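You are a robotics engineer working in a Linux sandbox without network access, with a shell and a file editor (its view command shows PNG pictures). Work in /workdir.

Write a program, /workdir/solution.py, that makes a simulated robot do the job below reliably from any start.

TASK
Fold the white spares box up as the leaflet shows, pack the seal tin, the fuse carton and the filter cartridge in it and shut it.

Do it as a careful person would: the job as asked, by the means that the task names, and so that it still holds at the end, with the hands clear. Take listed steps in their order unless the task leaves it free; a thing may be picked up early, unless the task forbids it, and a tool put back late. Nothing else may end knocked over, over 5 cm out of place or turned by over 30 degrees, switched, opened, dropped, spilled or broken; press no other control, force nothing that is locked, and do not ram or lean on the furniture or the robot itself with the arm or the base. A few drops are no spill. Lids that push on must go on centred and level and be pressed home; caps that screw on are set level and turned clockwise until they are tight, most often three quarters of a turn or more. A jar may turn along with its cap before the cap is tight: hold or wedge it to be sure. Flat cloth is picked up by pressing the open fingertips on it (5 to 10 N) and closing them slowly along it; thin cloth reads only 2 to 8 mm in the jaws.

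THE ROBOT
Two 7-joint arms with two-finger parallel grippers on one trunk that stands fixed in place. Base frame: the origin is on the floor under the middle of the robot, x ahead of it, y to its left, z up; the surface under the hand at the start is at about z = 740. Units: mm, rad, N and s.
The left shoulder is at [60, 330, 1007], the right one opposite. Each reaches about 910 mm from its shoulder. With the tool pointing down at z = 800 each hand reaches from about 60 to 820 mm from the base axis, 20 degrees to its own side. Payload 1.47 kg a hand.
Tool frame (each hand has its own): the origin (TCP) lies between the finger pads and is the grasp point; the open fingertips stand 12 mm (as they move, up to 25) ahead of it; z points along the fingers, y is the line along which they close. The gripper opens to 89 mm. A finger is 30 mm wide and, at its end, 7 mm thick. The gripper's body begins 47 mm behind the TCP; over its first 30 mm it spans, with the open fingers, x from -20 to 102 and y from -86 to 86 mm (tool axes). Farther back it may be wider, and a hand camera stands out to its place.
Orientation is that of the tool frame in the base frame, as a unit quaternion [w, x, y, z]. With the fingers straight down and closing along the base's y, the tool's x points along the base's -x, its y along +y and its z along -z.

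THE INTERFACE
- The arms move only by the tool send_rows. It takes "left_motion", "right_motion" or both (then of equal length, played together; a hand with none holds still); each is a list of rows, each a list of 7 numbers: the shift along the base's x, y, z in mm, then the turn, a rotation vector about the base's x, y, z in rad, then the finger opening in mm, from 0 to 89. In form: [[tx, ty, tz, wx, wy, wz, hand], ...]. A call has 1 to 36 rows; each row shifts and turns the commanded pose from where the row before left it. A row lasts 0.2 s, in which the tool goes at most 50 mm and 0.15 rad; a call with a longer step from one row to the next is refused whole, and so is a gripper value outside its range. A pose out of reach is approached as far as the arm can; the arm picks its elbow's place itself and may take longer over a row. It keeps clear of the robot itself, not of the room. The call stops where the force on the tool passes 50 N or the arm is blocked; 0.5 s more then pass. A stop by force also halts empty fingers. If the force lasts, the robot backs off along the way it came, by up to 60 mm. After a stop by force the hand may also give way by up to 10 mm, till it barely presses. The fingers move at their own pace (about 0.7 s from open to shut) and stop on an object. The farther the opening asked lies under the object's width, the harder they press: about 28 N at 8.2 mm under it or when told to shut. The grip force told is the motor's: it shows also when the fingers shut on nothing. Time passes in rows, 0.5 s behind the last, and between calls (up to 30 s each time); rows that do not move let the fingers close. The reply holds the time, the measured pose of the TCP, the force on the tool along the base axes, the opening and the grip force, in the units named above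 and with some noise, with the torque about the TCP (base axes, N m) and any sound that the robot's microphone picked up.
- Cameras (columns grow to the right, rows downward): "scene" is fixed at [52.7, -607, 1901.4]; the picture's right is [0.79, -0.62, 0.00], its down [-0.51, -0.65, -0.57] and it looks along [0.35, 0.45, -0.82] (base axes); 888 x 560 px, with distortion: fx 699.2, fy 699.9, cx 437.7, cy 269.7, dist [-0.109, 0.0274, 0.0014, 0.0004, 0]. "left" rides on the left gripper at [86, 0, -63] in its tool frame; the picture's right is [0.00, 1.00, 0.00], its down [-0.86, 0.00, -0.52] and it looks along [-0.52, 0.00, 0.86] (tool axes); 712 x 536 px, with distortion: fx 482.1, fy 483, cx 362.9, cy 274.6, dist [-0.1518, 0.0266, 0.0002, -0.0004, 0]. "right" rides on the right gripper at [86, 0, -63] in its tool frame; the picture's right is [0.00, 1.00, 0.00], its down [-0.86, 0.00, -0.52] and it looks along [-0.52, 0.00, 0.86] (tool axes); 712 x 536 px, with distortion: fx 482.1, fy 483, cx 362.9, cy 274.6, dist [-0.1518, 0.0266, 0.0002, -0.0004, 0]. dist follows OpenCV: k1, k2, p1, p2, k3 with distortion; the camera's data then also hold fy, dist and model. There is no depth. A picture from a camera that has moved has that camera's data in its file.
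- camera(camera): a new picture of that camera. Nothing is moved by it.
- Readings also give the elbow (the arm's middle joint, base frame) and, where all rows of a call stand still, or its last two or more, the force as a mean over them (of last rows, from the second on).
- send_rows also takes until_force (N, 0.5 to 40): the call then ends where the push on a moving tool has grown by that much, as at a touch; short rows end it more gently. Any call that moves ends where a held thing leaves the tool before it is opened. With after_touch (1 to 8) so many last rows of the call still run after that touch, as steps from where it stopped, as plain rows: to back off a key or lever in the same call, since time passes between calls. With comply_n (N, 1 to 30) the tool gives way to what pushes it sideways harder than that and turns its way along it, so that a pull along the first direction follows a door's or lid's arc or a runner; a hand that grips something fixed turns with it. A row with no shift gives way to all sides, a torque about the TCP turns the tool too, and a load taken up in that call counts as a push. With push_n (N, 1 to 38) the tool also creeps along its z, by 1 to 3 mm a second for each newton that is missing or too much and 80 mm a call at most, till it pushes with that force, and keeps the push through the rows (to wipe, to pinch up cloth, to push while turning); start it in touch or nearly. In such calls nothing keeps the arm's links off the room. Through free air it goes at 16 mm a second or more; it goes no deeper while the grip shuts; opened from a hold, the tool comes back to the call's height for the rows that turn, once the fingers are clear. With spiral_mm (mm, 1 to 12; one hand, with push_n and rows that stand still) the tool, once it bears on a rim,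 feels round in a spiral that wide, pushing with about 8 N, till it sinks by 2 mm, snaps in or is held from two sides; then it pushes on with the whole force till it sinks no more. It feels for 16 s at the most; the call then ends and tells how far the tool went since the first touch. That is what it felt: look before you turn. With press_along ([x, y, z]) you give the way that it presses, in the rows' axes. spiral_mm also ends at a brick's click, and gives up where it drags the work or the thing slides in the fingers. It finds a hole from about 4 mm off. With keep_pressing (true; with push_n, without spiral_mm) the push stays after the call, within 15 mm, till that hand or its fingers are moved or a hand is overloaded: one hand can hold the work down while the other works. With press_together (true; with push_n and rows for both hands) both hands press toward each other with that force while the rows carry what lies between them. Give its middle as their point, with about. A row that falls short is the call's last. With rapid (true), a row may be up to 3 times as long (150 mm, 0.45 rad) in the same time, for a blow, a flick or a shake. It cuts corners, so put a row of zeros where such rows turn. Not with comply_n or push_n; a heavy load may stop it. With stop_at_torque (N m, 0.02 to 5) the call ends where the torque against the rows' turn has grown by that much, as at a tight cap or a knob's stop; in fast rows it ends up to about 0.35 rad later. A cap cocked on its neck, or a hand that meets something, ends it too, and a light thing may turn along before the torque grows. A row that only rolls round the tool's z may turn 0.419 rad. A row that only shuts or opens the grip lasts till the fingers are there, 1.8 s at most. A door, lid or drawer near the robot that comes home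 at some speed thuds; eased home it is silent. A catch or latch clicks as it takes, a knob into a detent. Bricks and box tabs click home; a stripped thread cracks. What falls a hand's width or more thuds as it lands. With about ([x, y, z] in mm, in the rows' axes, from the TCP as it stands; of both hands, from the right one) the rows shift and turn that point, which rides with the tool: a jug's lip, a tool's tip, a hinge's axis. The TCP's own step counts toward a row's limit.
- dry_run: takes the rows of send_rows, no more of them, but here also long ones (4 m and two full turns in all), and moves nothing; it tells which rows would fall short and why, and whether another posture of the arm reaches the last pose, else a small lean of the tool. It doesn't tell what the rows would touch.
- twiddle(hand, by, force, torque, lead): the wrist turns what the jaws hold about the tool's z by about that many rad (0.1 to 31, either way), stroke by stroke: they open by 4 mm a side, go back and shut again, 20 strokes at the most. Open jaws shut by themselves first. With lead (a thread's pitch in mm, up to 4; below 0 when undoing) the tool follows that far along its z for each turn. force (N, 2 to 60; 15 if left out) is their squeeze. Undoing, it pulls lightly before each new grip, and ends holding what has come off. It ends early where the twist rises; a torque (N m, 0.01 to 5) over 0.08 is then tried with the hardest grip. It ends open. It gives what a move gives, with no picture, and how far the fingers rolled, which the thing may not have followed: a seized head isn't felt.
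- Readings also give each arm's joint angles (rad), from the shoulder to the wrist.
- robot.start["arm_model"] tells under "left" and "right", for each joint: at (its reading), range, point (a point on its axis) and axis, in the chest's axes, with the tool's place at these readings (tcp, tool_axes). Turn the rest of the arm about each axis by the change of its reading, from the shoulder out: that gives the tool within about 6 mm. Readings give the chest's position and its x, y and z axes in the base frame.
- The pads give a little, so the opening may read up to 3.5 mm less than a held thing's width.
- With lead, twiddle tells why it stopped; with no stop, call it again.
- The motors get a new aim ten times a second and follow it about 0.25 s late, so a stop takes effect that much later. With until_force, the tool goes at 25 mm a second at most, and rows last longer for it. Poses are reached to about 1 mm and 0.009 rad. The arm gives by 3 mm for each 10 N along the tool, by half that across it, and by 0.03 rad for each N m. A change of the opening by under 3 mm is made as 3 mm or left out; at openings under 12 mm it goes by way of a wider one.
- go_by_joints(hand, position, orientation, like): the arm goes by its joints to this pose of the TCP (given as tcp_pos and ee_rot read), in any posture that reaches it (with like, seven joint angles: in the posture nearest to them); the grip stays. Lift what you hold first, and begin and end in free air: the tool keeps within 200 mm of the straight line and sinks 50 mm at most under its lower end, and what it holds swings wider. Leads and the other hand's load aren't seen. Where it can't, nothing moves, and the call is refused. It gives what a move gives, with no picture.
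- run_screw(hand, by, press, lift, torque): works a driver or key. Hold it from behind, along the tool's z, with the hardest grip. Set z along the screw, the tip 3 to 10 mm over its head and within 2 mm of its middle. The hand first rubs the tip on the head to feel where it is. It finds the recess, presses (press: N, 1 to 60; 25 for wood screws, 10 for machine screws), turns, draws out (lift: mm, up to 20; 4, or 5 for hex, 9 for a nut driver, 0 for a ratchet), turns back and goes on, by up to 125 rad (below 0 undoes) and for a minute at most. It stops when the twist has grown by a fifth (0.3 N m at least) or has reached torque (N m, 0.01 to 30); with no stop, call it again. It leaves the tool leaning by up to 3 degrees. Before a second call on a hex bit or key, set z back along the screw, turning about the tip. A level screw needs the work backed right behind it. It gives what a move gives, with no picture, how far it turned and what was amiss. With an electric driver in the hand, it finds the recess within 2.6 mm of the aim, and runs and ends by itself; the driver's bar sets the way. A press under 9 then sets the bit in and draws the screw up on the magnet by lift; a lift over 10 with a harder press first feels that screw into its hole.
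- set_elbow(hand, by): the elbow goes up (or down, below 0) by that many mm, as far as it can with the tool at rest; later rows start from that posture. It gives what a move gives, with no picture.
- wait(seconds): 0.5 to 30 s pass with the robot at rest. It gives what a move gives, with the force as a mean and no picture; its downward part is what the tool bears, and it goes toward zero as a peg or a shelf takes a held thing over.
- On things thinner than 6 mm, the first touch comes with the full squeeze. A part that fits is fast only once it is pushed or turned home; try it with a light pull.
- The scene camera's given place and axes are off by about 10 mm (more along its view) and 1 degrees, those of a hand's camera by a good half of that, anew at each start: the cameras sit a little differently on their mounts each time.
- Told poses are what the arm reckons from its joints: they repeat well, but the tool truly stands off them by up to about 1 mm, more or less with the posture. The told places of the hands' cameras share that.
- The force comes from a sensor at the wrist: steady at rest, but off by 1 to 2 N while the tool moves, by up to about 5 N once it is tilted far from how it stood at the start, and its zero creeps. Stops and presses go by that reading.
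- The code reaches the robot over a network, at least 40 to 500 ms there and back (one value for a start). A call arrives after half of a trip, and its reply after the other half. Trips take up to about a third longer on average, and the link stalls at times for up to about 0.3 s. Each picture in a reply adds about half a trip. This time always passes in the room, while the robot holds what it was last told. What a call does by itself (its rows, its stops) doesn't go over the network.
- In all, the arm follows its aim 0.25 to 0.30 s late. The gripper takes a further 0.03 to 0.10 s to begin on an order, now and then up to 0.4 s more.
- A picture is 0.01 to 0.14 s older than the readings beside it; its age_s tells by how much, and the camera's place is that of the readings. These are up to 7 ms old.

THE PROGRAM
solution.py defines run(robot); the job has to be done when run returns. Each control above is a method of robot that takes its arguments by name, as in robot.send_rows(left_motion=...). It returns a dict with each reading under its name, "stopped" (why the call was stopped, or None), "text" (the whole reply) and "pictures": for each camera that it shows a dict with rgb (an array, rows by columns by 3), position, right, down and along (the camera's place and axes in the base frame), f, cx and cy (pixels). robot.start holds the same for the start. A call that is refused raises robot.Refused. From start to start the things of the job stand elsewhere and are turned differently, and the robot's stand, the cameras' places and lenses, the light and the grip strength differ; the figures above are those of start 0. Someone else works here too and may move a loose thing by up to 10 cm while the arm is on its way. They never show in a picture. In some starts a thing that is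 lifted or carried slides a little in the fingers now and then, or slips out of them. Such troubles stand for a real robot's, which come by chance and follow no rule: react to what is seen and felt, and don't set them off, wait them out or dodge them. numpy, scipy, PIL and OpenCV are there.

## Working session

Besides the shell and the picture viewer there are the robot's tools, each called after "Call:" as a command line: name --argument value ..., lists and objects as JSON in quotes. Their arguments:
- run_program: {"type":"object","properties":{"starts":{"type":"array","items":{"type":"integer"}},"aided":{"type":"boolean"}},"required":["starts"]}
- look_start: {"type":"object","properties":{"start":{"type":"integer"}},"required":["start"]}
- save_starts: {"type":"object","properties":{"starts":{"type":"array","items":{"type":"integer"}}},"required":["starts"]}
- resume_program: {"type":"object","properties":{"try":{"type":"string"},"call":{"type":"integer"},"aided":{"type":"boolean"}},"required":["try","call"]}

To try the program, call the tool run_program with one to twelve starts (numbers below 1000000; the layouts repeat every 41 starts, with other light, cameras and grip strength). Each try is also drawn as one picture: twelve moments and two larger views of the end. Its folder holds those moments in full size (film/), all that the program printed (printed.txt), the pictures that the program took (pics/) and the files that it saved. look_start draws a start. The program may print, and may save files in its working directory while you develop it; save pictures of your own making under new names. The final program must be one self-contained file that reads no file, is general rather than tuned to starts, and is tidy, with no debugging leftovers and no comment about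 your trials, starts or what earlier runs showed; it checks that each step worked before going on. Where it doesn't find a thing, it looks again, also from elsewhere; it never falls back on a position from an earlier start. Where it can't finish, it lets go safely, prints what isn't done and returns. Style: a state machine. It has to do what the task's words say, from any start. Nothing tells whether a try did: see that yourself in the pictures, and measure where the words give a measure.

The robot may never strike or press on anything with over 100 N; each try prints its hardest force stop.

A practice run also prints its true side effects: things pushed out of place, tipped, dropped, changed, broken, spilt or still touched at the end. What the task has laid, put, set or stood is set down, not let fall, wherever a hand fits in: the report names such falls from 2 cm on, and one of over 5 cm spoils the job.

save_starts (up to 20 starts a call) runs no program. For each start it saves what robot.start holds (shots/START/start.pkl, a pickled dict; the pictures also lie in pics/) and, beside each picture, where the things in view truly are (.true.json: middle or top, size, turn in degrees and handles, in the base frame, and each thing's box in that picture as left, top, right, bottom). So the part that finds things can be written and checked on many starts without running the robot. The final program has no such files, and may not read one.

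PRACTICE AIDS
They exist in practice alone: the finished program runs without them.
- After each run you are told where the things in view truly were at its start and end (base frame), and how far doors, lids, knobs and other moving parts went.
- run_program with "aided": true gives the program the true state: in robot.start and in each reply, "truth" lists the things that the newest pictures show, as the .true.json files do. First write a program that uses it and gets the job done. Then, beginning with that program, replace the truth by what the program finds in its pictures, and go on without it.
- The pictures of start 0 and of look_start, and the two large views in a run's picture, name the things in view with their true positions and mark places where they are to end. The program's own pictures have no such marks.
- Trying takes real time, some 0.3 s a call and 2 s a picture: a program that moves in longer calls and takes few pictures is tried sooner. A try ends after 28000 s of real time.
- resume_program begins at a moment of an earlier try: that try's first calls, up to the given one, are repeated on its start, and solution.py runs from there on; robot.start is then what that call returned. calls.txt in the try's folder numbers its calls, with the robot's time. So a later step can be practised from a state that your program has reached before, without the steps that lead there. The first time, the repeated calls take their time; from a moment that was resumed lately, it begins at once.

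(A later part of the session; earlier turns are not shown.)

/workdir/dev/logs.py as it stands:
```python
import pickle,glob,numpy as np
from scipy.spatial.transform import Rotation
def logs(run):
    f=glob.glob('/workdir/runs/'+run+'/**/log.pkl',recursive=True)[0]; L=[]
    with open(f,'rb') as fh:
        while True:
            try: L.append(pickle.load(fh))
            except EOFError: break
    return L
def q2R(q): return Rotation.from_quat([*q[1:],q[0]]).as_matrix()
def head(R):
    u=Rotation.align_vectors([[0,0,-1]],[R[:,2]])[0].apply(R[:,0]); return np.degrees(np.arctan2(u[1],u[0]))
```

Call:
run_program --starts '[4,17,18,19,21,23,24,25]' --aided true

```text
start 4: the program ran to its end; ended at 626 s after 348 calls; force stops 0; side effects: none; picture: runs/086_start4/film.png
truly, at the start (base frame, mm): white spares box middle [507.0, 108.0, 741.0], turned -108.0 degrees; seal tin middle [595.0, -245.0, 750.0], turned -118.0 degrees; white spares box inside top [508.0, 108.0, 743.0], turned -108.0 degrees; fuse carton middle [344.0, -96.0, 750.0], turned 85.0 degrees; filter cartridge middle [460.0, -141.0, 750.0], turned -129.0 degrees; white spares box right front ear middle [385.0, 35.0, 741.0], turned to -0.0 degrees (shut 90.0, open 0.0); white spares box wall top middle [391.0, 146.0, 741.0], turned to -0.0 degrees (shut 90.0, open 0.0); white spares box front wall middle [419.0, 137.0, 741.0], turned to -0.0 degrees (shut 90.0, open 0.0); white spares box inner wall middle [364.0, 155.0, 741.0], turned to -0.0 degrees (shut 90.0, open 0.0); white spares box right side middle [473.0, 6.0, 741.0], turned to -0.0 degrees (shut 90.0, open 0.0); white spares box left front ear middle [452.0, 239.0, 741.0], turned to -0.0 degrees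 (shut 90.0, open 0.0); white spares box right back ear middle [561.0, -22.0, 741.0], turned to 0.0 degrees (shut 90.0, open 0.0); white spares box left side middle [540.0, 210.0, 741.0], turned to -0.0 degrees (shut 90.0, open 0.0); white spares box back wall middle [594.0, 80.0, 741.0], turned to -0.0 degrees (shut 90.0, open 0.0); white spares box right lid wing middle [650.0, -39.0, 741.0], turned to 0.0 degrees (shut 90.0, open 0.0); box leaflet middle [821.0, -294.0, 873.0], turned -90.0 degrees
truly, at the end (base frame, mm): white spares box middle [468.0, -10.0, 741.0], turned 0.0 degrees; knurled piston nut middle [542.0, 463.0, 872.0], turned -90.0 degrees; follower plate middle [542.0, 463.0, 858.0], turned 90.0 degrees; new seal middle [542.0, 463.0, 847.0], turned 90.0 degrees; guide ring middle [542.0, 463.0, 834.0], turned 90.0 degrees; new seal middle [542.0, 463.0, 820.0], turned 90.0 degrees; grease tub middle [282.0, -570.0, 764.0], turned -90.0 degrees; worn seal middle [562.0, 338.0, 745.0], turned 90.0 degrees; care caddy middle [462.0, -695.0, 750.0], turned -90.0 degrees; scrap tray middle [542.0, 603.0, 754.0], turned -90.0 degrees
truly, parts that move: white spares box right front ear turns from 90 (shut) to 0 (open) degrees: -0 at the start, -21.4 to 155.5 on the way, 89.6 at the end; white spares box wall top turns from 90 (shut) to 0 (open) degrees: -0 at the start, -0 to 97.7 on the way, 86.2 at the end; white spares box front wall turns from 90 (shut) to 0 (open) degrees: -0 at the start, -0.1 to 90.5 on the way, 89.5 at the end; white spares box inner wall turns from 90 (shut) to 0 (open) degrees: -0 at the start, -0 to 109.6 on the way, 94.3 at the end; white spares box right side turns from 90 (shut) to 0 (open) degrees: -0 at the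 start, -0.1 to 144.9 on the way, 89.2 at the end; white spares box left front ear turns from 90 (shut) to 0 (open) degrees: -0 at the start, -26.1 to 153.9 on the way, 89.6 at the end; white spares box right back ear turns from 90 (shut) to 0 (open) degrees: 0 at the start, -21.4 to 153.7 on the way, 89.5 at the end; white spares box left side turns from 90 (shut) to 0 (open) degrees: -0 at the start, -0 to 146.6 on the way, 89.3 at the end
The box is folded, packed and shut.

start 17: the program ran to its end; ended at 740 s after 408 calls; force stops 0; side effects: none; picture: runs/086_start17/film.png
truly, at the start (base frame, mm): white spares box middle [484.0, 144.0, 741.0], turned -72.0 degrees; seal tin middle [492.0, -67.0, 750.0], turned 102.0 degrees; white spares box inside top [485.0, 145.0, 743.0], turned -72.0 degrees; fuse carton middle [338.0, -28.0, 750.0], turned -45.0 degrees; filter cartridge middle [581.0, -60.0, 750.0], turned 153.0 degrees; box leaflet middle [754.0, -222.0, 873.0], turned -90.0 degrees; white spares box left side middle [451.0, 246.0, 741.0], turned to -0.0 degrees (shut 90.0, open 0.0); white spares box left back ear middle [539.0, 274.0, 741.0], turned to 0.0 degrees (shut 90.0, open 0.0); white spares box left front ear middle [363.0, 218.0, 741.0], turned to -0.0 degrees (shut 90.0, open 0.0); worn seal middle [512.0, 388.0, 745.0], turned 90.0 degrees; worn seal middle [422.0, 388.0, 745.0], turned 90.0 degrees; white spares box back wall middle [572.0, 172.0, 741.0], turned to -0.0 degrees (shut 90.0, open 0.0); knurled piston nut middle [492.0, 513.0, 872.0], turned -90.0 degrees; follower plate middle [492.0, 513.0, 858.0], turned 90.0 degrees; new seal middle [492.0, 513.0, 847.0], turned 90.0 degrees;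 white spares box front wall middle [396.0, 116.0, 741.0], turned to -0.0 degrees (shut 90.0, open 0.0)
truly, at the end (base frame, mm): white spares box middle [467.0, 17.0, 741.0], turned 1.0 degrees; knurled piston nut middle [492.0, 513.0, 872.0], turned -90.0 degrees; follower plate middle [492.0, 513.0, 858.0], turned 90.0 degrees; new seal middle [492.0, 513.0, 847.0], turned 90.0 degrees; guide ring middle [492.0, 513.0, 834.0], turned 90.0 degrees; new seal middle [492.0, 513.0, 820.0], turned 90.0 degrees; worn seal middle [422.0, 388.0, 745.0], turned 90.0 degrees; grease tub middle [232.0, -520.0, 764.0], turned -90.0 degrees; worn seal middle [512.0, 388.0, 745.0], turned 90.0 degrees; care caddy middle [412.0, -645.0, 750.0], turned -90.0 degrees; oil bottle middle [232.0, -668.0, 785.0], turned -90.0 degrees
truly, parts that move: white spares box left side turns from 90 (shut) to 0 (open) degrees: -0 at the start, -0 to 146.2 on the way, 89.2 at the end; white spares box left back ear turns from 90 (shut) to 0 (open) degrees: 0 at the start, -25.1 to 153.9 on the way, 89.6 at the end; white spares box left front ear turns from 90 (shut) to 0 (open) degrees: -0 at the start, -25.2 to 154 on the way, 89.6 at the end; white spares box back wall turns from 90 (shut) to 0 (open) degrees: -0 at the start, -0.9 to 90.5 on the way, 87.5 at the end; white spares box front wall turns from 90 (shut) to 0 (open) degrees: -0 at the start, -0.1 to 90.6 on the way, 89.6 at the end; white spares box wall top turns from 90 (shut) to 0 (open) degrees: -0 at the start, -0 to 90.1 on the way, 81.6 at the end; white spares box left lid wing turns from 90 (shut) to 0 (open) degrees: 0 at the start, 0 to 172 on the way, 96.5 at the end; white spares box right side turns from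 90 (shut) to 0 (open) degrees: -0 at the start, -0.1 to 146.7 on the way, 89.2 at the end
The box is folded, packed and shut.

start 18: the program ran to its end; ended at 570 s after 311 calls; force stops 0; side effects: none; picture: runs/086_start18/film.png
truly, at the start (base frame, mm): white spares box middle [460.0, 173.0, 741.0], turned -84.0 degrees; seal tin middle [407.0, -59.0, 750.0], turned -41.0 degrees; white spares box inside top [461.0, 173.0, 743.0], turned -84.0 degrees; fuse carton middle [559.0, -133.0, 750.0], turned -4.0 degrees; filter cartridge middle [410.0, -140.0, 750.0], turned -43.0 degrees; white spares box front wall middle [368.0, 163.0, 741.0], turned to -0.0 degrees (shut 90.0, open 0.0); white spares box left side middle [449.0, 279.0, 741.0], turned to -0.0 degrees (shut 90.0, open 0.0); white spares box left front ear middle [357.0, 270.0, 741.0], turned to -0.0 degrees (shut 90.0, open 0.0); white spares box wall top middle [339.0, 160.0, 741.0], turned to -0.0 degrees (shut 90.0, open 0.0); white spares box inner wall middle [311.0, 157.0, 741.0], turned to -0.0 degrees (shut 90.0, open 0.0); white spares box back wall middle [551.0, 182.0, 741.0], turned to -0.0 degrees (shut 90.0, open 0.0); white spares box left back ear middle [540.0, 288.0, 741.0], turned to 0.0 degrees (shut 90.0, open 0.0); white spares box right side middle [470.0, 66.0, 741.0], turned to -0.0 degrees (shut 90.0, open 0.0); white spares box right front ear middle [378.0, 57.0, 741.0], turned to -0.0 degrees (shut 90.0, open 0.0); worn seal middle [422.0, 388.0, 745.0], turned 90.0 degrees; knurled piston nut middle [492.0, 513.0, 872.0], turned -90.0 degrees
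truly, at the end (base frame, mm): white spares box middle [468.0, 21.0, 741.0], turned 1.0 degrees; knurled piston nut middle [492.0, 513.0, 872.0], turned -90.0 degrees; follower plate middle [492.0, 513.0, 858.0], turned 90.0 degrees; new seal middle [492.0, 513.0, 847.0], turned 90.0 degrees; guide ring middle [492.0, 513.0, 834.0], turned 90.0 degrees; new seal middle [492.0, 513.0, 820.0], turned 90.0 degrees; worn seal middle [422.0, 388.0, 745.0], turned 90.0 degrees; grease tub middle [232.0, -520.0, 764.0], turned -90.0 degrees; worn seal middle [512.0, 388.0, 745.0], turned 90.0 degrees; care caddy middle [412.0, -645.0, 750.0], turned -90.0 degrees; oil bottle middle [232.0, -668.0, 785.0], turned -90.0 degrees; scrap tray middle [492.0, 653.0, 754.0], turned -90.0 degrees
truly, parts that move: white spares box front wall turns from 90 (shut) to 0 (open) degrees: -0 at the start, -0.1 to 90.5 on the way, 89.5 at the end; white spares box left side turns from 90 (shut) to 0 (open) degrees: -0 at the start, -0 to 146.9 on the way, 89.2 at the end; white spares box left front ear turns from 90 (shut) to 0 (open) degrees: -0 at the start, -27 to 153.4 on the way, 89.6 at the end; white spares box wall top turns from 90 (shut) to 0 (open) degrees: -0 at the start, -0 to 91 on the way, 85.9 at the end; white spares box inner wall turns from 90 (shut) to 0 (open) degrees: -0 at the start, -0 to 110.2 on the way, 94.5 at the end; white spares box back wall turns from 90 (shut) to 0 (open) degrees: -0 at the start, -0.5 to 90.5 on the way, 87.5 at the end; white spares box left back ear turns from 90 (shut) to 0 (open) degrees: 0 at the start, -26.9 to 151.7 on the way, 89.4 at the end; white spares box right side turns from 90 (shut) to 0 (open) degrees: -0 at the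 start, -0.1 to 145.5 on the way, 89.2 at the end
The box is folded, packed and shut.

start 19: the program ran to its end; ended at 602 s after 316 calls; force stops 0; side effects: none; picture: runs/086_start19/film.png
truly, at the start (base frame, mm): white spares box middle [497.0, 161.0, 741.0], turned -103.0 degrees; seal tin middle [528.0, -171.0, 750.0], turned 33.0 degrees; white spares box inside top [498.0, 161.0, 743.0], turned -103.0 degrees; fuse carton middle [404.0, -10.0, 750.0], turned -161.0 degrees; filter cartridge middle [637.0, -87.0, 750.0], turned 172.0 degrees; white spares box front wall middle [406.0, 181.0, 741.0], turned to -0.0 degrees (shut 90.0, open 0.0); white spares box wall top middle [378.0, 188.0, 741.0], turned to -0.0 degrees (shut 90.0, open 0.0); white spares box right front ear middle [383.0, 77.0, 741.0], turned to -0.0 degrees (shut 90.0, open 0.0); white spares box right side middle [473.0, 57.0, 741.0], turned to -0.0 degrees (shut 90.0, open 0.0); white spares box inner wall middle [351.0, 194.0, 741.0], turned to -0.0 degrees (shut 90.0, open 0.0); white spares box left front ear middle [430.0, 286.0, 741.0], turned to -0.0 degrees (shut 90.0, open 0.0); white spares box left side middle [520.0, 266.0, 741.0], turned to -0.0 degrees (shut 90.0, open 0.0); white spares box back wall middle [587.0, 141.0, 741.0], turned to -0.0 degrees (shut 90.0, open 0.0); white spares box right back ear middle [563.0, 37.0, 741.0], turned to 0.0 degrees (shut 90.0, open 0.0); white spares box left back ear middle [609.0, 246.0, 741.0], turned to 0.0 degrees (shut 90.0, open 0.0); white spares box lid middle [672.0, 122.0, 741.0], turned to -0.0 degrees (shut 90.0, open 0.0)
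truly, at the end (base frame, mm): white spares box middle [505.0, 21.0, 741.0], turned 0.0 degrees; knurled piston nut middle [592.0, 513.0, 872.0], turned -90.0 degrees; follower plate middle [592.0, 513.0, 858.0], turned 90.0 degrees; new seal middle [592.0, 513.0, 847.0], turned 90.0 degrees; grease tub middle [332.0, -520.0, 764.0], turned -90.0 degrees; guide ring middle [592.0, 513.0, 834.0], turned 90.0 degrees; new seal middle [592.0, 513.0, 820.0], turned 90.0 degrees; worn seal middle [522.0, 388.0, 745.0], turned 90.0 degrees; oil bottle middle [332.0, -668.0, 785.0], turned -90.0 degrees; care caddy middle [512.0, -645.0, 750.0], turned -90.0 degrees; worn seal middle [612.0, 388.0, 745.0], turned 90.0 degrees
truly, parts that move: white spares box front wall turns from 90 (shut) to 0 (open) degrees: -0 at the start, -0.1 to 90.6 on the way, 89.7 at the end; white spares box wall top turns from 90 (shut) to 0 (open) degrees: -0 at the start, -0 to 93.9 on the way, 75.8 at the end; white spares box right front ear turns from 90 (shut) to 0 (open) degrees: -0 at the start, -22.4 to 155 on the way, 89.6 at the end; white spares box right side turns from 90 (shut) to 0 (open) degrees: -0 at the start, -0 to 145.2 on the way, 89.2 at the end; white spares box inner wall turns from 90 (shut) to 0 (open) degrees: -0 at the start, -0 to 110.7 on the way, 104.4 at the end; white spares box left front ear turns from 90 (shut) to 0 (open) degrees: -0 at the start, -25.3 to 151.6 on the way, 89.6 at the end; white spares box left side turns from 90 (shut) to 0 (open) degrees: -0 at the start, -0 to 146.2 on the way, 89.2 at the end; white spares box back wall turns from 90 (shut) to 0 (open) degrees: -0 at the start, -0.4 to 87.5 on the way, 87.5 at the end
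The box is folded, packed and shut.

start 21: the program ran to its end; ended at 611 s after 342 calls; force stops 1, the hardest at 50 N; side effects: none; picture: runs/086_start21/film.png
truly, at the start (base frame, mm): white spares box middle [385.0, 100.0, 741.0], turned -88.0 degrees; seal tin middle [424.0, -128.0, 750.0], turned -60.0 degrees; white spares box inside top [387.0, 100.0, 743.0], turned -88.0 degrees; fuse carton middle [331.0, -146.0, 750.0], turned -96.0 degrees; filter cartridge middle [520.0, -154.0, 750.0], turned 75.0 degrees; box leaflet middle [749.0, -278.0, 873.0], turned -87.0 degrees; white spares box left side middle [381.0, 207.0, 741.0], turned to -0.0 degrees (shut 90.0, open 0.0); white spares box front wall middle [293.0, 96.0, 741.0], turned to -0.0 degrees (shut 90.0, open 0.0); white spares box right back ear middle [481.0, -3.0, 741.0], turned to 0.0 degrees (shut 90.0, open 0.0); white spares box left front ear middle [289.0, 203.0, 741.0], turned to -0.0 degrees (shut 90.0, open 0.0); white spares box wall top middle [264.0, 95.0, 741.0], turned to -0.0 degrees (shut 90.0, open 0.0); white spares box back wall middle [478.0, 104.0, 741.0], turned to -0.0 degrees (shut 90.0, open 0.0); white spares box right lid wing middle [571.0, 12.0, 741.0], turned to 0.0 degrees (shut 90.0, open 0.0); white spares box left back ear middle [473.0, 211.0, 741.0], turned to 0.0 degrees (shut 90.0, open 0.0); white spares box inner wall middle [236.0, 94.0, 741.0], turned to -0.0 degrees (shut 90.0, open 0.0); white spares box right side middle [390.0, -7.0, 741.0], turned to -0.0 degrees (shut 90.0, open 0.0)
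truly, at the end (base frame, mm): white spares box middle [460.0, -23.0, 741.0], turned -1.0 degrees; knurled piston nut middle [492.0, 463.0, 872.0], turned -90.0 degrees; follower plate middle [492.0, 463.0, 858.0], turned 90.0 degrees; new seal middle [492.0, 463.0, 847.0], turned 90.0 degrees; guide ring middle [492.0, 463.0, 834.0], turned 90.0 degrees; new seal middle [492.0, 463.0, 820.0], turned 90.0 degrees; worn seal middle [422.0, 338.0, 745.0], turned 90.0 degrees; worn seal middle [512.0, 338.0, 745.0], turned 90.0 degrees; grease tub middle [232.0, -570.0, 764.0], turned -90.0 degrees; scrap tray middle [492.0, 603.0, 754.0], turned -90.0 degrees; care caddy middle [412.0, -695.0, 750.0], turned -90.0 degrees
truly, parts that move: white spares box left side turns from 90 (shut) to 0 (open) degrees: -0 at the start, -0 to 146.1 on the way, 89.2 at the end; white spares box front wall turns from 90 (shut) to 0 (open) degrees: -0 at the start, -0.1 to 90.6 on the way, 89.6 at the end; white spares box right back ear turns from 90 (shut) to 0 (open) degrees: 0 at the start, -25.3 to 152.8 on the way, 89.8 at the end; white spares box left front ear turns from 90 (shut) to 0 (open) degrees: -0 at the start, -24.5 to 154.1 on the way, 89.6 at the end; white spares box wall top turns from 90 (shut) to 0 (open) degrees: -0 at the start, -0 to 89.7 on the way, 80.8 at the end; white spares box back wall turns from 90 (shut) to 0 (open) degrees: -0 at the start, -0.6 to 87.5 on the way, 87.5 at the end; white spares box right lid wing turns from 90 (shut) to 0 (open) degrees: 0 at the start, -0.1 to 172 on the way, 96.9 at the end; white spares box left back ear turns from 90 (shut) to 0 (open) degrees: 0 at the start, -24.5 to 155.1 on the way, 89.8 at the end
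The box is folded, packed and shut.

start 23: the program ran to its end; ended at 652 s after 329 calls; force stops 0; side effects: none; picture: runs/086_start23/film.png
truly, at the start (base frame, mm): white spares box middle [530.0, 202.0, 741.0], turned -86.0 degrees; seal tin middle [353.0, -115.0, 750.0], turned 120.0 degrees; white spares box inside top [532.0, 202.0, 743.0], turned -86.0 degrees; fuse carton middle [374.0, -40.0, 750.0], turned 7.0 degrees; filter cartridge middle [515.0, -2.0, 750.0], turned 157.0 degrees; white spares box wall top middle [410.0, 193.0, 741.0], turned to -0.0 degrees (shut 90.0, open 0.0); white spares box inner wall middle [381.0, 191.0, 741.0], turned to -0.0 degrees (shut 90.0, open 0.0); white spares box right front ear middle [446.0, 88.0, 741.0], turned to -0.0 degrees (shut 90.0, open 0.0); white spares box front wall middle [438.0, 195.0, 741.0], turned to -0.0 degrees (shut 90.0, open 0.0); white spares box left front ear middle [431.0, 302.0, 741.0], turned to -0.0 degrees (shut 90.0, open 0.0); white spares box right side middle [538.0, 95.0, 741.0], turned to -0.0 degrees (shut 90.0, open 0.0); white spares box left side middle [523.0, 308.0, 741.0], turned to -0.0 degrees (shut 90.0, open 0.0); box leaflet middle [763.0, -165.0, 873.0], turned -81.0 degrees; white spares box right back ear middle [629.0, 101.0, 741.0], turned to 0.0 degrees (shut 90.0, open 0.0); worn seal middle [472.0, 438.0, 745.0], turned 90.0 degrees; white spares box back wall middle [623.0, 208.0, 741.0], turned to -0.0 degrees (shut 90.0, open 0.0)
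truly, at the end (base frame, mm): white spares box middle [455.0, 31.0, 741.0], turned 1.0 degrees; knurled piston nut middle [542.0, 563.0, 872.0], turned -90.0 degrees; follower plate middle [542.0, 562.0, 858.0], turned 90.0 degrees; new seal middle [542.0, 562.0, 847.0], turned 90.0 degrees; guide ring middle [542.0, 562.0, 834.0], turned 90.0 degrees; grease tub middle [282.0, -470.0, 764.0], turned -90.0 degrees; new seal middle [542.0, 562.0, 820.0], turned 90.0 degrees; worn seal middle [472.0, 438.0, 745.0], turned 90.0 degrees; care caddy middle [462.0, -595.0, 750.0], turned -90.0 degrees; oil bottle middle [282.0, -618.0, 785.0], turned -90.0 degrees; worn seal middle [562.0, 438.0, 745.0], turned 90.0 degrees
truly, parts that move: white spares box wall top turns from 90 (shut) to 0 (open) degrees: -0 at the start, -0 to 90.2 on the way, 84.1 at the end; white spares box inner wall turns from 90 (shut) to 0 (open) degrees: -0 at the start, -0.1 to 114.5 on the way, 96.4 at the end; white spares box right front ear turns from 90 (shut) to 0 (open) degrees: -0 at the start, -22.8 to 155.9 on the way, 89.6 at the end; white spares box front wall turns from 90 (shut) to 0 (open) degrees: -0 at the start, -0.1 to 90.5 on the way, 89.5 at the end; white spares box left front ear turns from 90 (shut) to 0 (open) degrees: -0 at the start, -25.9 to 153.5 on the way, 89.6 at the end; white spares box right side turns from 90 (shut) to 0 (open) degrees: -0 at the start, -0.1 to 145.4 on the way, 89.2 at the end; white spares box left side turns from 90 (shut) to 0 (open) degrees: -0 at the start, -0 to 146.5 on the way, 89.2 at the end; white spares box right back ear turns from 90 (shut) to 0 (open) degrees: 0 at the start, -22.8 to 153.6 on the way, 89.4 at the end
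The box is folded, packed and shut.

start 24: the program ran to its end; ended at 693 s after 337 calls; force stops 1, the hardest at 50 N; side effects: none; picture: runs/086_start24/film.png
truly, at the start (base frame, mm): white spares box middle [420.0, 84.0, 741.0], turned -108.0 degrees; seal tin middle [621.0, -193.0, 750.0], turned 154.0 degrees; white spares box inside top [422.0, 84.0, 743.0], turned -108.0 degrees; fuse carton middle [512.0, -194.0, 750.0], turned -94.0 degrees; filter cartridge middle [378.0, -111.0, 750.0], turned 116.0 degrees; white spares box back wall middle [508.0, 56.0, 741.0], turned to -0.0 degrees (shut 90.0, open 0.0); white spares box left side middle [454.0, 186.0, 741.0], turned to -0.0 degrees (shut 90.0, open 0.0); white spares box left back ear middle [541.0, 158.0, 741.0], turned to 0.0 degrees (shut 90.0, open 0.0); white spares box front wall middle [333.0, 113.0, 741.0], turned to -0.0 degrees (shut 90.0, open 0.0); white spares box right side middle [387.0, -18.0, 741.0], turned to -0.0 degrees (shut 90.0, open 0.0); white spares box right back ear middle [475.0, -46.0, 741.0], turned to 0.0 degrees (shut 90.0, open 0.0); white spares box left front ear middle [366.0, 215.0, 741.0], turned to -0.0 degrees (shut 90.0, open 0.0); white spares box wall top middle [305.0, 122.0, 741.0], turned to -0.0 degrees (shut 90.0, open 0.0); white spares box lid middle [591.0, 29.0, 741.0], turned to -0.0 degrees (shut 90.0, open 0.0); white spares box left lid wing middle [623.0, 119.0, 741.0], turned to 0.0 degrees (shut 90.0, open 0.0); white spares box right front ear middle [299.0, 11.0, 741.0], turned to -0.0 degrees (shut 90.0, open 0.0)
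truly, at the end (base frame, mm): white spares box middle [470.0, 15.0, 741.0], turned 0.0 degrees; knurled piston nut middle [542.0, 513.0, 872.0], turned -90.0 degrees; follower plate middle [542.0, 513.0, 858.0], turned 90.0 degrees; new seal middle [542.0, 513.0, 847.0], turned 90.0 degrees; guide ring middle [542.0, 513.0, 834.0], turned 90.0 degrees; new seal middle [542.0, 513.0, 820.0], turned 90.0 degrees; grease tub middle [282.0, -520.0, 764.0], turned -90.0 degrees; worn seal middle [472.0, 388.0, 745.0], turned 90.0 degrees; worn seal middle [562.0, 388.0, 745.0], turned 90.0 degrees; care caddy middle [462.0, -645.0, 750.0], turned -90.0 degrees; oil bottle middle [282.0, -668.0, 785.0], turned -90.0 degrees
truly, parts that move: white spares box back wall turns from 90 (shut) to 0 (open) degrees: -0 at the start, -0.6 to 90.5 on the way, 87.5 at the end; white spares box left side turns from 90 (shut) to 0 (open) degrees: -0 at the start, -0 to 146 on the way, 89.3 at the end; white spares box left back ear turns from 90 (shut) to 0 (open) degrees: 0 at the start, -24.3 to 155.1 on the way, 89.5 at the end; white spares box front wall turns from 90 (shut) to 0 (open) degrees: -0 at the start, -0.1 to 90.5 on the way, 89.5 at the end; white spares box right side turns from 90 (shut) to 0 (open) degrees: -0 at the start, -0 to 145.9 on the way, 89.3 at the end; white spares box right back ear turns from 90 (shut) to 0 (open) degrees: 0 at the start, -24.3 to 153.6 on the way, 89.5 at the end; white spares box left front ear turns from 90 (shut) to 0 (open) degrees: -0 at the start, -24.3 to 154.3 on the way, 89.6 at the end; white spares box wall top turns from 90 (shut) to 0 (open) degrees: -0 at the start, -0 to 97.5 on the way, 86.9 at the end
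The box is folded, packed and shut.

start 25: the program ran to its end; ended at 633 s after 323 calls; force stops 0; side effects: none; picture: runs/086_start25/film.png
truly, at the start (base frame, mm): white spares box middle [493.0, 204.0, 741.0], turned -87.0 degrees; seal tin middle [540.0, -88.0, 750.0], turned -86.0 degrees; white spares box inside top [495.0, 205.0, 743.0], turned -87.0 degrees; fuse carton middle [493.0, -12.0, 750.0], turned -80.0 degrees; filter cartridge middle [471.0, -177.0, 750.0], turned 157.0 degrees; white spares box left front ear middle [395.0, 306.0, 741.0], turned to -0.0 degrees (shut 90.0, open 0.0); white spares box front wall middle [401.0, 200.0, 741.0], turned to -0.0 degrees (shut 90.0, open 0.0); white spares box wall top middle [372.0, 198.0, 741.0], turned to -0.0 degrees (shut 90.0, open 0.0); white spares box inner wall middle [344.0, 197.0, 741.0], turned to -0.0 degrees (shut 90.0, open 0.0); white spares box left side middle [488.0, 311.0, 741.0], turned to -0.0 degrees (shut 90.0, open 0.0); white spares box right front ear middle [407.0, 93.0, 741.0], turned to -0.0 degrees (shut 90.0, open 0.0); white spares box right side middle [499.0, 97.0, 741.0], turned to -0.0 degrees (shut 90.0, open 0.0); white spares box left back ear middle [579.0, 316.0, 741.0], turned to 0.0 degrees (shut 90.0, open 0.0); white spares box back wall middle [585.0, 209.0, 741.0], turned to -0.0 degrees (shut 90.0, open 0.0); worn seal middle [522.0, 438.0, 745.0], turned 90.0 degrees; white spares box right back ear middle [591.0, 102.0, 741.0], turned to 0.0 degrees (shut 90.0, open 0.0)
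truly, at the end (base frame, mm): white spares box middle [505.0, 20.0, 741.0], turned 0.0 degrees; grease tub middle [332.0, -470.0, 764.0], turned -90.0 degrees; knurled piston nut middle [592.0, 563.0, 872.0], turned -90.0 degrees; follower plate middle [592.0, 563.0, 858.0], turned 90.0 degrees; new seal middle [592.0, 563.0, 847.0], turned 90.0 degrees; guide ring middle [592.0, 563.0, 834.0], turned 90.0 degrees; new seal middle [592.0, 563.0, 820.0], turned 90.0 degrees; oil bottle middle [332.0, -618.0, 785.0], turned -90.0 degrees; worn seal middle [522.0, 438.0, 745.0], turned 90.0 degrees; care caddy middle [512.0, -595.0, 750.0], turned -90.0 degrees; worn seal middle [612.0, 438.0, 745.0], turned 90.0 degrees
truly, parts that move: white spares box left front ear turns from 90 (shut) to 0 (open) degrees: -0 at the start, -26.2 to 152.5 on the way, 89.6 at the end; white spares box front wall turns from 90 (shut) to 0 (open) degrees: -0 at the start, -0.1 to 90.7 on the way, 89.7 at the end; white spares box wall top turns from 90 (shut) to 0 (open) degrees: -0 at the start, -0.1 to 83.8 on the way, 77.1 at the end; white spares box inner wall turns from 90 (shut) to 0 (open) degrees: -0 at the start, -0.1 to 134.2 on the way, 103.2 at the end; white spares box left side turns from 90 (shut) to 0 (open) degrees: -0 at the start, -0 to 146.6 on the way, 89.2 at the end; white spares box right front ear turns from 90 (shut) to 0 (open) degrees: -0 at the start, -20.4 to 154.5 on the way, 89.6 at the end; white spares box right side turns from 90 (shut) to 0 (open) degrees: -0 at the start, -0.1 to 144.5 on the way, 89.2 at the end; white spares box left back ear turns from 90 (shut) to 0 (open) degrees: 0 at the start, -26.2 to 153.1 on the way, 89.6 at the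 end
The box is folded, packed and shut.
```

```bash
cd /workdir; for d in runs/086_*; do echo "== $d"; cat $d/printed.txt | head; grep -v '^plan' $d/dbg.txt | awk '{printf "%s ", $1}'; echo; done; tail -3 runs/086_start4/dbg.txt; cat src/dbg.py
```

```text
== runs/086_start17
The box is folded, packed and shut.
survey drag inspect_tray drag inspect_tray drag inspect_tray drag inspect_tray drag inspect_tray drag inspect_tray raise_sides inspect_tray fold_ears inspect_tray raise_front inspect_tray heard roll_front inspect_tray pack pack pack pack turn_tray inspect_lid crease inspect_lid raise_lid close_lid tuck_lid inspect_shut The 
== runs/086_start18
The box is folded, packed and shut.
survey drag inspect_tray raise_sides inspect_tray fold_ears inspect_tray raise_front inspect_tray heard roll_front inspect_tray pack pack pack pack turn_tray inspect_lid crease inspect_lid raise_lid close_lid tuck_lid inspect_shut The 
== runs/086_start19
The box is folded, packed and shut.
survey make_room inspect_tray raise_sides inspect_tray fold_ears inspect_tray raise_front Trouble inspect_tray heard roll_front inspect_tray pack pack pack pack turn_tray inspect_lid crease inspect_lid raise_lid close_lid tuck_lid inspect_shut The 
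== runs/086_start21
The box is folded, packed and shut.
survey drag inspect_tray drag inspect_tray raise_sides inspect_tray fold_ears inspect_tray raise_front inspect_tray heard roll_front inspect_tray pack pack pack pack turn_tray inspect_lid crease inspect_lid raise_lid STOP close_lid Trouble inspect_shut close_lid heard tuck_lid inspect_shut The 
== runs/086_start23
The box is folded, packed and shut.
survey drag inspect_tray drag inspect_tray raise_sides inspect_tray fold_ears inspect_tray raise_front inspect_tray heard roll_front inspect_tray pack pack pack pack turn_tray inspect_lid crease inspect_lid raise_lid close_lid tuck_lid inspect_shut The 
== runs/086_start24
The box is folded, packed and shut.
survey drag inspect_tray drag inspect_tray raise_sides inspect_tray fold_ears inspect_tray raise_front inspect_tray heard roll_front inspect_tray pack pack pack pack turn_tray inspect_lid crease inspect_lid raise_lid STOP close_lid Trouble inspect_shut close_lid tuck_lid inspect_shut The 
== runs/086_start25
The box is folded, packed and shut.
survey make_room inspect_tray drag inspect_tray raise_sides inspect_tray fold_ears inspect_tray raise_front inspect_tray heard roll_front inspect_tray pack pack pack pack turn_tray inspect_lid crease inspect_lid raise_lid close_lid tuck_lid inspect_shut The 
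== runs/086_start4
The box is folded, packed and shut.
survey drag inspect_tray drag inspect_tray drag inspect_tray raise_sides inspect_tray fold_ears inspect_tray raise_front inspect_tray heard roll_front inspect_tray pack pack pack pack turn_tray inspect_lid crease inspect_lid raise_lid close_lid tuck_lid inspect_shut The 
tuck_lid #336 t612  BW=88 lid=92 LF=86 RFE=90 RLW=97 WT=86 @468,-10,90
inspect_shut #343 t620 err 0,0,-0.5 
The box is folded, packed and shut.


# ---- development aids
import pickle, sys, traceback
_print=print
def print(*a):
    with open('dbg.txt','a') as fh: _print(*a,file=fh)
    if str(a[0]).startswith(('Not done','The box is')): _print(*a)
_calls=[0]; _prev=[]; TRUTH={}
def spy(robot):
    class S:
        start=robot.start; Refused=robot.Refused
        def __getattr__(s,n):
            f=getattr(robot,n)
            def g(**kw):
                r=f(**kw); _calls[0]+=1
                st=[fr.name for fr in traceback.extract_stack()[:-1] if fr.filename.endswith('solution.py') and fr.name not in('run','send','follow','go','w','<lambda>','<listcomp>','note')]
                d={k:v for k,v in r.items() if k not in('pictures','text')}; d['stack']=st; d['box']=numbers(JOB.box) if JOB.box else None
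                with open('log.pkl','ab') as fh: pickle.dump((_calls[0],n,kw,d),fh)
                for t in r.get('truth',[]): TRUTH[t['name']]=t
                if r.get('heard'): print('   heard #%d'%_calls[0],r['heard'],st[-2:])
                why=r.get('stopped')
                if why and 'as much as was asked' not in why and 'left the tool' not in why: print('   STOP #%d'%_calls[0],why[:90],st[-3:])
                return r
            return g
    return S()
def ang(T):
    s=['%s=%.0f'%(''.join(w[0] for w in n.split()[3:]).upper() if len(n.split())>4 else n.split()[3],t['now']) for n,t in sorted(T.items()) if 'now' in t and abs(t['now'])>=1 and n.startswith('white')]
    b=T.get('white spares box')
    if b: s+=['@%.0f,%.0f,%.0f'%(*b['centre'][:2],wrap(b['yaw']+90))]+(['TILT%s'%b['tilt']] if b['tilt'] else [])
    return s
def _wrap(name):
    f=getattr(Job,name)
    def w(self):
        try: nxt=f(self)
        except Trouble: nxt='!'; raise
        finally:
            a=ang(TRUTH); e=''
            b=TRUTH.get('white spares box')
            if b and self.box and name.startswith(('inspect','survey')): e='err %.0f,%.0f,%.1f'%(*(self.box.o[:2]-b['centre'][:2]),wrap(self.box.deg-b['yaw']-90))
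            print('%s #%d t%.0f %s'%(name,_calls[0],self.arms.read['time_s'],e),' '.join(x for x in a if x not in _prev)); _prev[:]=a
            with open('state_%03d.pkl'%_calls[0],'wb') as fh: pickle.dump(dict(lens={h:(l.fix,l.gain) for h,l in self.lenses.items()},box=self.box and numbers(self.box),spares={n:numbers(p) for n,p in self.spares.items()},undone=self.undone,fallen=self.fallen,folded=self.folded,floor=self.arms.floor,heard=self.arms.heard),fh)
            if name=='survey' and self.room:
                with open('room.pkl','wb') as fh: pickle.dump((np.packbits(self.room.open),self.room.edge,{n:numbers(p) for n,p in self.spares.items()}),fh)
        return nxt
    setattr(Job,name,w)
for _n in Job.STATES: _wrap(_n)
def run(robot):
    global JOB
    JOB=Job(spy(robot)); JOB.run()
```

View /workdir/runs/086_start4/film.png

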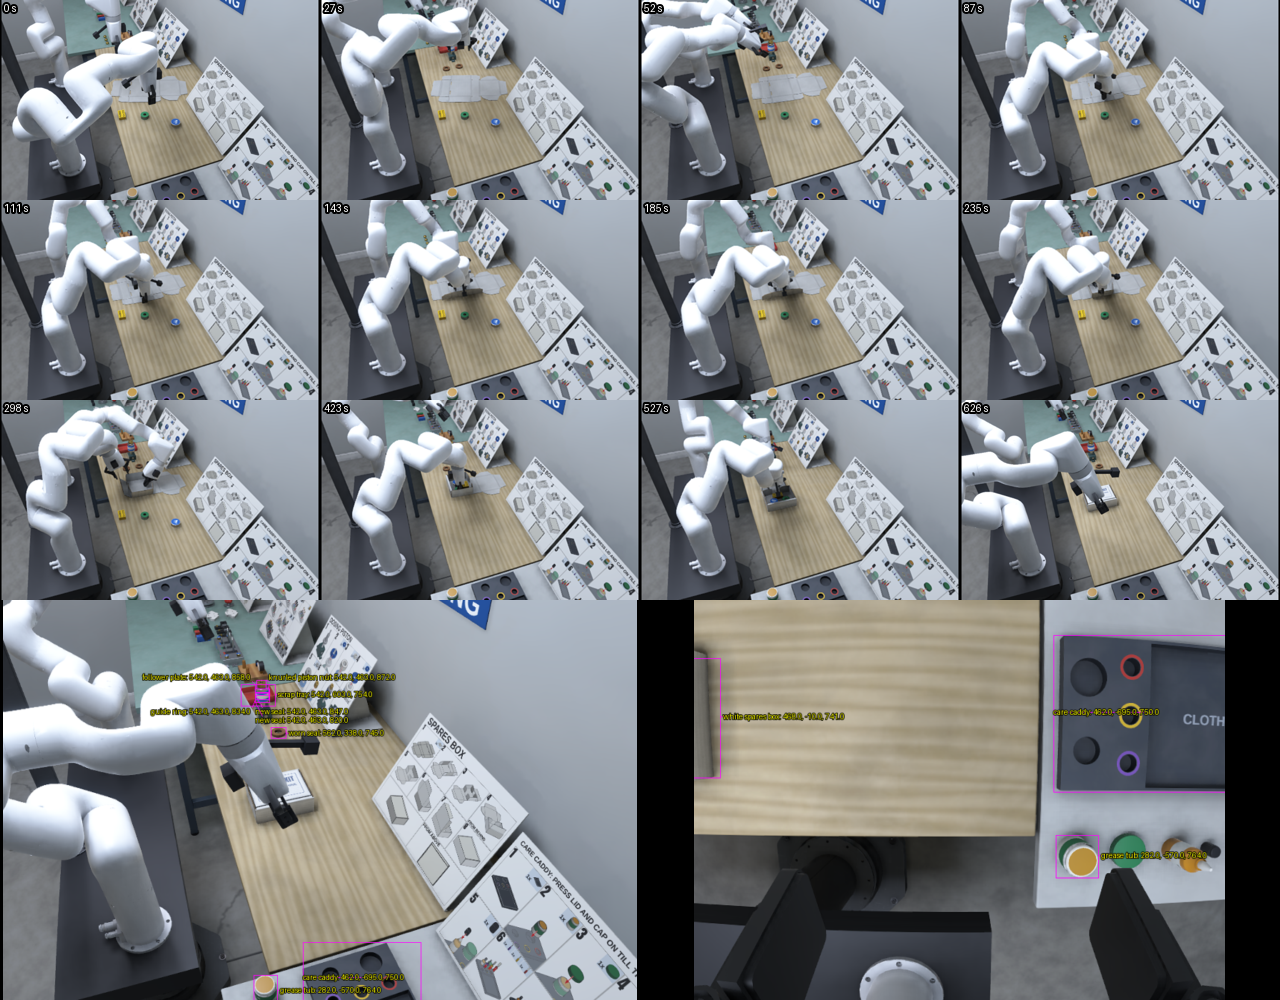

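```bash
cd /workdir; for s in 21 24; do grep -A8 '^raise_lid' runs/086_start$s/dbg.txt | cut -c1-200; done; grep -B2 -A3 'Trouble' runs/086_start19/dbg.txt | cut -c1-200; cat dev/log.py
```

```text
raise_lid #292 t525  BW=9 FW=90 IW=102 LLW=96 lid=12 RBE=80 WT=77 @457,-16,90
   STOP #296 stopped in row 7 (right hand): the force on the tool passed its limit at 50 N (the reading ['close_lid', 'bring_lid_over']
close_lid #296 t535  lid=21 WT=76 @458,-21,89
Trouble in close_lid: the arm was stopped stopped in row 7 (right hand): the force on the tool passed its limit at 50 N (the readings are from after the stop); the commanded pose is now the measured o
inspect_shut #307 t549 err 1,1,0.5 lid=12 @458,-22,89
close_lid #316 t573  BW=83 IW=108 LBE=89 lid=63 RBE=89 RLW=97 WT=71 @460,-28,90
   heard #327 click, click ['press_lid', 'lower']
tuck_lid #330 t596  BW=88 IW=100 LBE=90 lid=92 LF=86 RBE=90 RS=88 WT=81 @460,-23,89
inspect_shut #337 t605 err 1,1,0.3 RS=89
raise_lid #287 t592  BW=20 IW=93 LLW=98 LS=89 WT=86 @467,26,90
   STOP #292 stopped in row 7 (right hand): the force on the tool passed its limit at 50 N (the reading ['close_lid', 'bring_lid_over']
close_lid #292 t604  FW=90 @469,17,90
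Trouble in close_lid: the arm was stopped stopped in row 7 (right hand): the force on the tool passed its limit at 50 N (the readings are from after the stop); the commanded pose is now the measured o
inspect_shut #303 t620 err 0,0,-0.1 FW=89
close_lid #312 t648  BW=90 FW=90 LBE=90 lid=56 LF=49 RBE=90 @470,15,90
tuck_lid #325 t675  BW=88 lid=92 LF=86 RLW=98 WT=87
inspect_shut #332 t685 err 0,0,-0.4 
The box is folded, packed and shut.
plan #108 t207  
raise_front #135 t256  FW=41 IW=15 LS=75 RS=75 WT=26 @501,162,-13
Trouble in raise_front: the right hand cannot reach there
inspect_tray #146 t273 err 0,-1,0.6 FW=40 @498,163,-13
plan #146 t273  
   heard #167 click, click ['press_tabs', 'press']
# dev/log.py RUN a b : the calls a..b of a run
import sys; sys.path.insert(0,'/workdir/dev')
from logs import *
def wrap(d): return (d+180)%360-180
def ang(T):
    s=['%s=%.0f'%(''.join(w[0] for w in n.split()[3:]).upper() if len(n.split())>4 else n.split()[3],t['now']) for n,t in sorted(T.items()) if 'now' in t and abs(t['now'])>=1 and n.startswith('white')]
    b=T.get('white spares box')
    if b: s+=['@%.0f,%.0f,%.0f'%(*b['centre'][:2],wrap(b['yaw']+90))]+(['TILT%s'%b['tilt']] if b['tilt'] else [])
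    s+=['%s@%.0f,%.0f,%.0f'%(n.split()[1][:4],*t['centre'][:2],t['centre'][2]-740) for n,t in T.items() if n in('seal tin','fuse carton','filter cartridge')]
    return s
if __name__=='__main__':
  T={}; prev=[]; a,b=int(sys.argv[2]),int(sys.argv[3])
  for n,name,kw,r in logs(sys.argv[1]):
    for t in r.get('truth',[]): T[t['name']]=t
    now=ang(T)
    if a<=n<=b and name!='camera':
        bx=r['box']; R=Rotation.from_euler('z',bx[2] if bx is not None else 0,degrees=True).as_matrix(); o=np.array([*bx[:2],740]) if bx is not None else 0
        s='%d t%.0f %s'%(n,r['time_s'],'.'.join(r['stack'][-2:]))
        for h in('left','right'):
            if h+'_motion' in kw or kw.get('hand')==h:
                w=r[h+'_width']; tip=r[h+'_tcp_pos']+q2R(r[h+'_ee_rot'])[:,2]*np.interp(w,[0,10,30,50,70,89],[24.6,25,24.9,22.8,19,12.1])
                s+=' |%s %s f=%s w%.1f'%(h[0],','.join('%.0f'%v for v in (tip-o)@R),','.join('%.0f'%v for v in np.array(r[h+'_wrist_force'])@R),w)
        print(s,'STOP' if r.get('stopped') else '',r.get('heard',''),'|',' '.join(w for w in now if w not in prev))
    if name!='camera' or not a<=n<=b: prev=now
```

```bash
cd /workdir; python dev/log.py 086_start21 292 298; python dev/log.py 086_start24 287 294; python dev/log.py 086_start19 128 138; for s in 4 17 18 19 23 25; do python dev/log.py 086_start$s 200 500 | grep bring_lid_over | cut -c1-170; echo; done
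```

```text
292 t525 unpinch.shift |r -63,-55,71 f=-0,-0,0 w31.6   | 
293 t530 bring_lid_over.travel |l 273,0,65 f=0,1,-0 w0.0 |r -72,-0,71 f=-0,-0,2 w40.5   | 
294 t531 hold.shift |r -72,-1,59 f=-0,0,1 w40.5   | 
295 t533 hold.press |r -72,-3,50 f=-1,-0,10 w40.0   | WT=76 @457,-15,90 cart@456,20,13 cart@492,-30,13
296 t535 close_lid.bring_lid_over |l 223,-3,55 f=2,1,0 w0.0 STOP  | lid=21 @458,-21,89 tin@424,-33,13 cart@457,14,13 cart@493,-36,13
297 t536 let_go.shift |l 222,-3,74 f=1,0,-0 w0.0   | lid=18
298 t537 let_go.release |r -74,-4,67 f=-0,0,1 w39.6   | 
287 t592 unpinch.shift |r -62,-56,71 f=1,-1,0 w31.5   | 
288 t597 bring_lid_over.travel |l 273,-0,65 f=-0,0,0 w0.0 |r -70,-2,72 f=0,-2,1 w40.7   | 
289 t598 hold.shift |r -71,-1,59 f=0,-1,0 w40.7   | 
290 t600 hold.press |r -71,-3,51 f=-2,2,15 w40.7   | FW=90 tin@434,15,13 cart@468,61,13
291 t602 hold.press |r -71,-2,51 f=-1,-0,14 w40.7   | 
292 t604 close_lid.bring_lid_over |l 226,-3,53 f=-0,0,0 w0.0 STOP  | @469,17,90 tin@436,6,13 cart@470,52,13 cart@506,2,13
293 t605 let_go.shift |l 228,-3,75 f=-0,0,0 w0.0   | lid=2
294 t606 let_go.release |r -75,-5,68 f=0,-2,0 w39.9   | FW=89 cart@470,51,13
128 t242 raise_front_wall.shift |r -90,2,5 f=-4,0,4 w66.0   | IW=33 WT=48
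129 t243 bear_on.shift |r -88,2,5 f=-5,0,4 w66.0   | WT=52
130 t244 bear_on.shift |r -87,2,5 f=-6,-0,4 w66.5   | 
131 t245 bear_on.shift |r -87,2,5 f=-8,0,3 w66.8   | IW=32 WT=54
132 t248 raise_front_wall.roll_up |r -67,1,45 f=-4,0,0 w66.0   | FW=47 IW=15 WT=27
133 t250 raise_front_wall.fold_over |r -99,1,12 f=-3,-0,2 w65.6   | FW=8 IW=21 WT=36
134 t254 raise_front_wall.fold_over |r -37,1,58 f=-3,0,-0 w65.6   | FW=86 IW=15 LFE=89 LS=75 RFE=89 RS=75 WT=26
135 t256 raise_front.raise_front_wall |r -94,1,107 f=-0,-0,-0 w65.3   | FW=41 LFE=80 RFE=81
136 t257 let_go.shift |r -94,1,107 f=0,-0,-0 w65.3   | 
137 t258 let_go.release |l 32,0,12 f=0,-1,-0 w0.0   | FW=40 @498,163,-13
138 t260 let_go.shift |l 32,0,75 f=0,-1,-0 w0.0   | 
314 t566 bring_lid_over.travel |l 273,1,65 f=1,-0,0 w0.0 |r -71,-0,71 f=-0,0,-1 w40.8   | 
319 t576 close_lid.bring_lid_over |l 106,-1,144 f=1,-1,2 w0.0   | lid=47 RFE=91 RS=89 @468,-12,90 tin@434,-24,13 cart@469,24,13 cart@505,-26,13
320 t578 close_lid.bring_lid_over |l 128,-0,11 f=0,-0,0 w0.0   | BW=31 LBE=84 lid=32 RBE=84
321 t582 close_lid.bring_lid_over |l 72,-1,35 f=3,-1,1 w0.0   | BW=84 LBE=89 lid=25 RBE=89
322 t586 close_lid.bring_lid_over |l 15,-1,87 f=2,0,1 w0.0   | BW=90 LBE=90 lid=57 LF=47 @469,-9,89 tin@434,-21,13 cart@469,27,13 cart@505,-23,13
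323 t588 close_lid.bring_lid_over |l 45,-1,66 f=0,0,2 w70.3   | lid=56 RBE=90 @469,-9,90

375 t678 bring_lid_over.travel |l 273,1,66 f=0,1,-2 w0.0 |r -72,-0,71 f=0,1,0 w40.3   | 
379 t687 close_lid.bring_lid_over |l 107,-0,143 f=1,1,-2 w0.0   | lid=39 RLW=98 @466,25,91 TILT2 tin@432,11,15 cart@465,59,16 cart@501,11,15
380 t689 close_lid.bring_lid_over |l 129,0,10 f=1,1,-2 w0.0   | BW=35 LBE=84 lid=29 RBE=84 tin@432,12,13 cart@465,59,13 cart@501,11,13
381 t693 close_lid.bring_lid_over |l 74,-0,35 f=3,0,-3 w0.0   | BW=87 LBE=89 LFE=91 lid=20 RBE=89 RFE=91 @467,25,91 TILT2 tin@433,11,15 cart@465,59,17 cart@502,11,15
382 t697 close_lid.bring_lid_over |l 15,-0,88 f=2,1,-1 w0.0   | BW=90 LFE=90 lid=57 RBE=90 RFE=90 tin@433,12,13 cart@465,59,13 cart@502,11,13
383 t700 close_lid.bring_lid_over |l 45,-1,67 f=0,1,0 w70.7   | LBE=90

277 t511 bring_lid_over.travel |l 273,1,65 f=1,-0,0 w0.0 |r -73,1,71 f=-1,-0,-0 w40.5   | 
282 t520 close_lid.bring_lid_over |l 107,-1,146 f=2,0,3 w0.0   | lid=43 @468,18,91 tin@436,4,13 cart@469,50,13 cart@505,3,13
283 t523 close_lid.bring_lid_over |l 129,-0,12 f=1,0,-0 w0.0   | BW=34 LBE=84 lid=28 @468,19,91 cart@505,4,13
284 t526 close_lid.bring_lid_over |l 72,-1,37 f=3,1,3 w0.0   | BW=83 LBE=89 lid=23 RBE=89
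285 t530 close_lid.bring_lid_over |l 15,-1,88 f=2,-1,1 w0.0   | BW=90 lid=56 RBE=90 WT=85 @468,22,91 tin@436,8,13 cart@469,54,13 cart@505,7,13
286 t533 close_lid.bring_lid_over |l 45,-1,67 f=0,-0,2 w69.9   | LBE=90 lid=55 cart@505,8,13

282 t538 bring_lid_over.travel |l 273,0,65 f=-0,-0,-0 w0.0 |r -73,-1,71 f=0,0,-0 w40.5   | 
286 t548 close_lid.bring_lid_over |l 107,-0,142 f=1,0,1 w0.0   | lid=72 RLW=98 @504,20,90 tin@471,8,13 cart@504,55,13 cart@541,5,13
287 t551 close_lid.bring_lid_over |l 128,0,11 f=-0,-0,-1 w0.0   | BW=17 lid=53
288 t554 close_lid.bring_lid_over |l 84,-2,34 f=6,-2,-1 w0.0   | BW=56 FW=91 IW=107 LBE=86 lid=59 RBE=86 RFE=91 WT=72 @508,8,91 tin@474,-5,13 cart@507,43,13 cart@544,-6,1
289 t558 close_lid.bring_lid_over |l 14,0,87 f=0,-0,0 w0.0   | BW=84 FW=90 IW=106 LBE=89 lid=66 LF=49 RFE=90 @505,21,91 TILT2 tin@472,9,14 cart@504,56,16 cart@542,7,14
290 t562 close_lid.bring_lid_over |l 46,1,66 f=0,-0,-0 w71.2   | lid=65 LF=48 RBE=89 tin@472,9,13 cart@504,56,13 cart@542,7,13

295 t588 bring_lid_over.travel |l 274,2,65 f=0,-0,0 w0.0 |r -70,-0,72 f=1,1,0 w40.8   | 
300 t598 close_lid.bring_lid_over |l 107,-1,143 f=1,-0,0 w0.0   | lid=40 @456,36,90 TILT1 tin@421,23,14 cart@454,71,15 cart@489,22,14
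301 t600 close_lid.bring_lid_over |l 128,-1,10 f=1,-0,-1 w0.0   | BW=35 LBE=84 lid=30 RBE=84 tin@421,24,13 cart@454,71,13 cart@489,23,13
302 t604 close_lid.bring_lid_over |l 73,-1,35 f=3,-0,-1 w0.0   | BW=88 LBE=89 LFE=91 lid=20 RBE=89 RFE=91 TILT2 tin@421,23,15 cart@454,71,17 cart@489,22,15
303 t608 close_lid.bring_lid_over |l 15,-1,88 f=2,0,1 w0.0   | BW=90 lid=57 RBE=90 tin@422,24,13 cart@454,71,13 cart@489,23,13
304 t611 close_lid.bring_lid_over |l 46,-1,67 f=0,0,2 w70.8   | LBE=90 LFE=90 lid=56 RFE=90

290 t571 bring_lid_over.travel |l 274,-1,64 f=0,1,-1 w0.0 |r -71,-1,72 f=-0,0,0 w38.4   | 
294 t579 close_lid.bring_lid_over |l 106,0,144 f=1,1,1 w0.0   | lid=46 @505,19,90 tin@471,8,13 cart@506,57,13 cart@541,6,13
295 t582 close_lid.bring_lid_over |l 128,0,11 f=1,1,-1 w0.0   | BW=33 LBE=84 lid=29 RBE=84 @505,20,90
296 t585 close_lid.bring_lid_over |l 72,0,35 f=2,2,0 w0.0   | BW=86 LBE=89 lid=24 RBE=89 tin@471,9,13 cart@506,58,13 cart@541,7,13
297 t590 close_lid.bring_lid_over |l 14,1,88 f=1,1,1 w0.0   | BW=90 LBE=90 lid=55
298 t593 close_lid.bring_lid_over |l 45,0,67 f=0,1,1 w70.3   | lid=54 RBE=90
```

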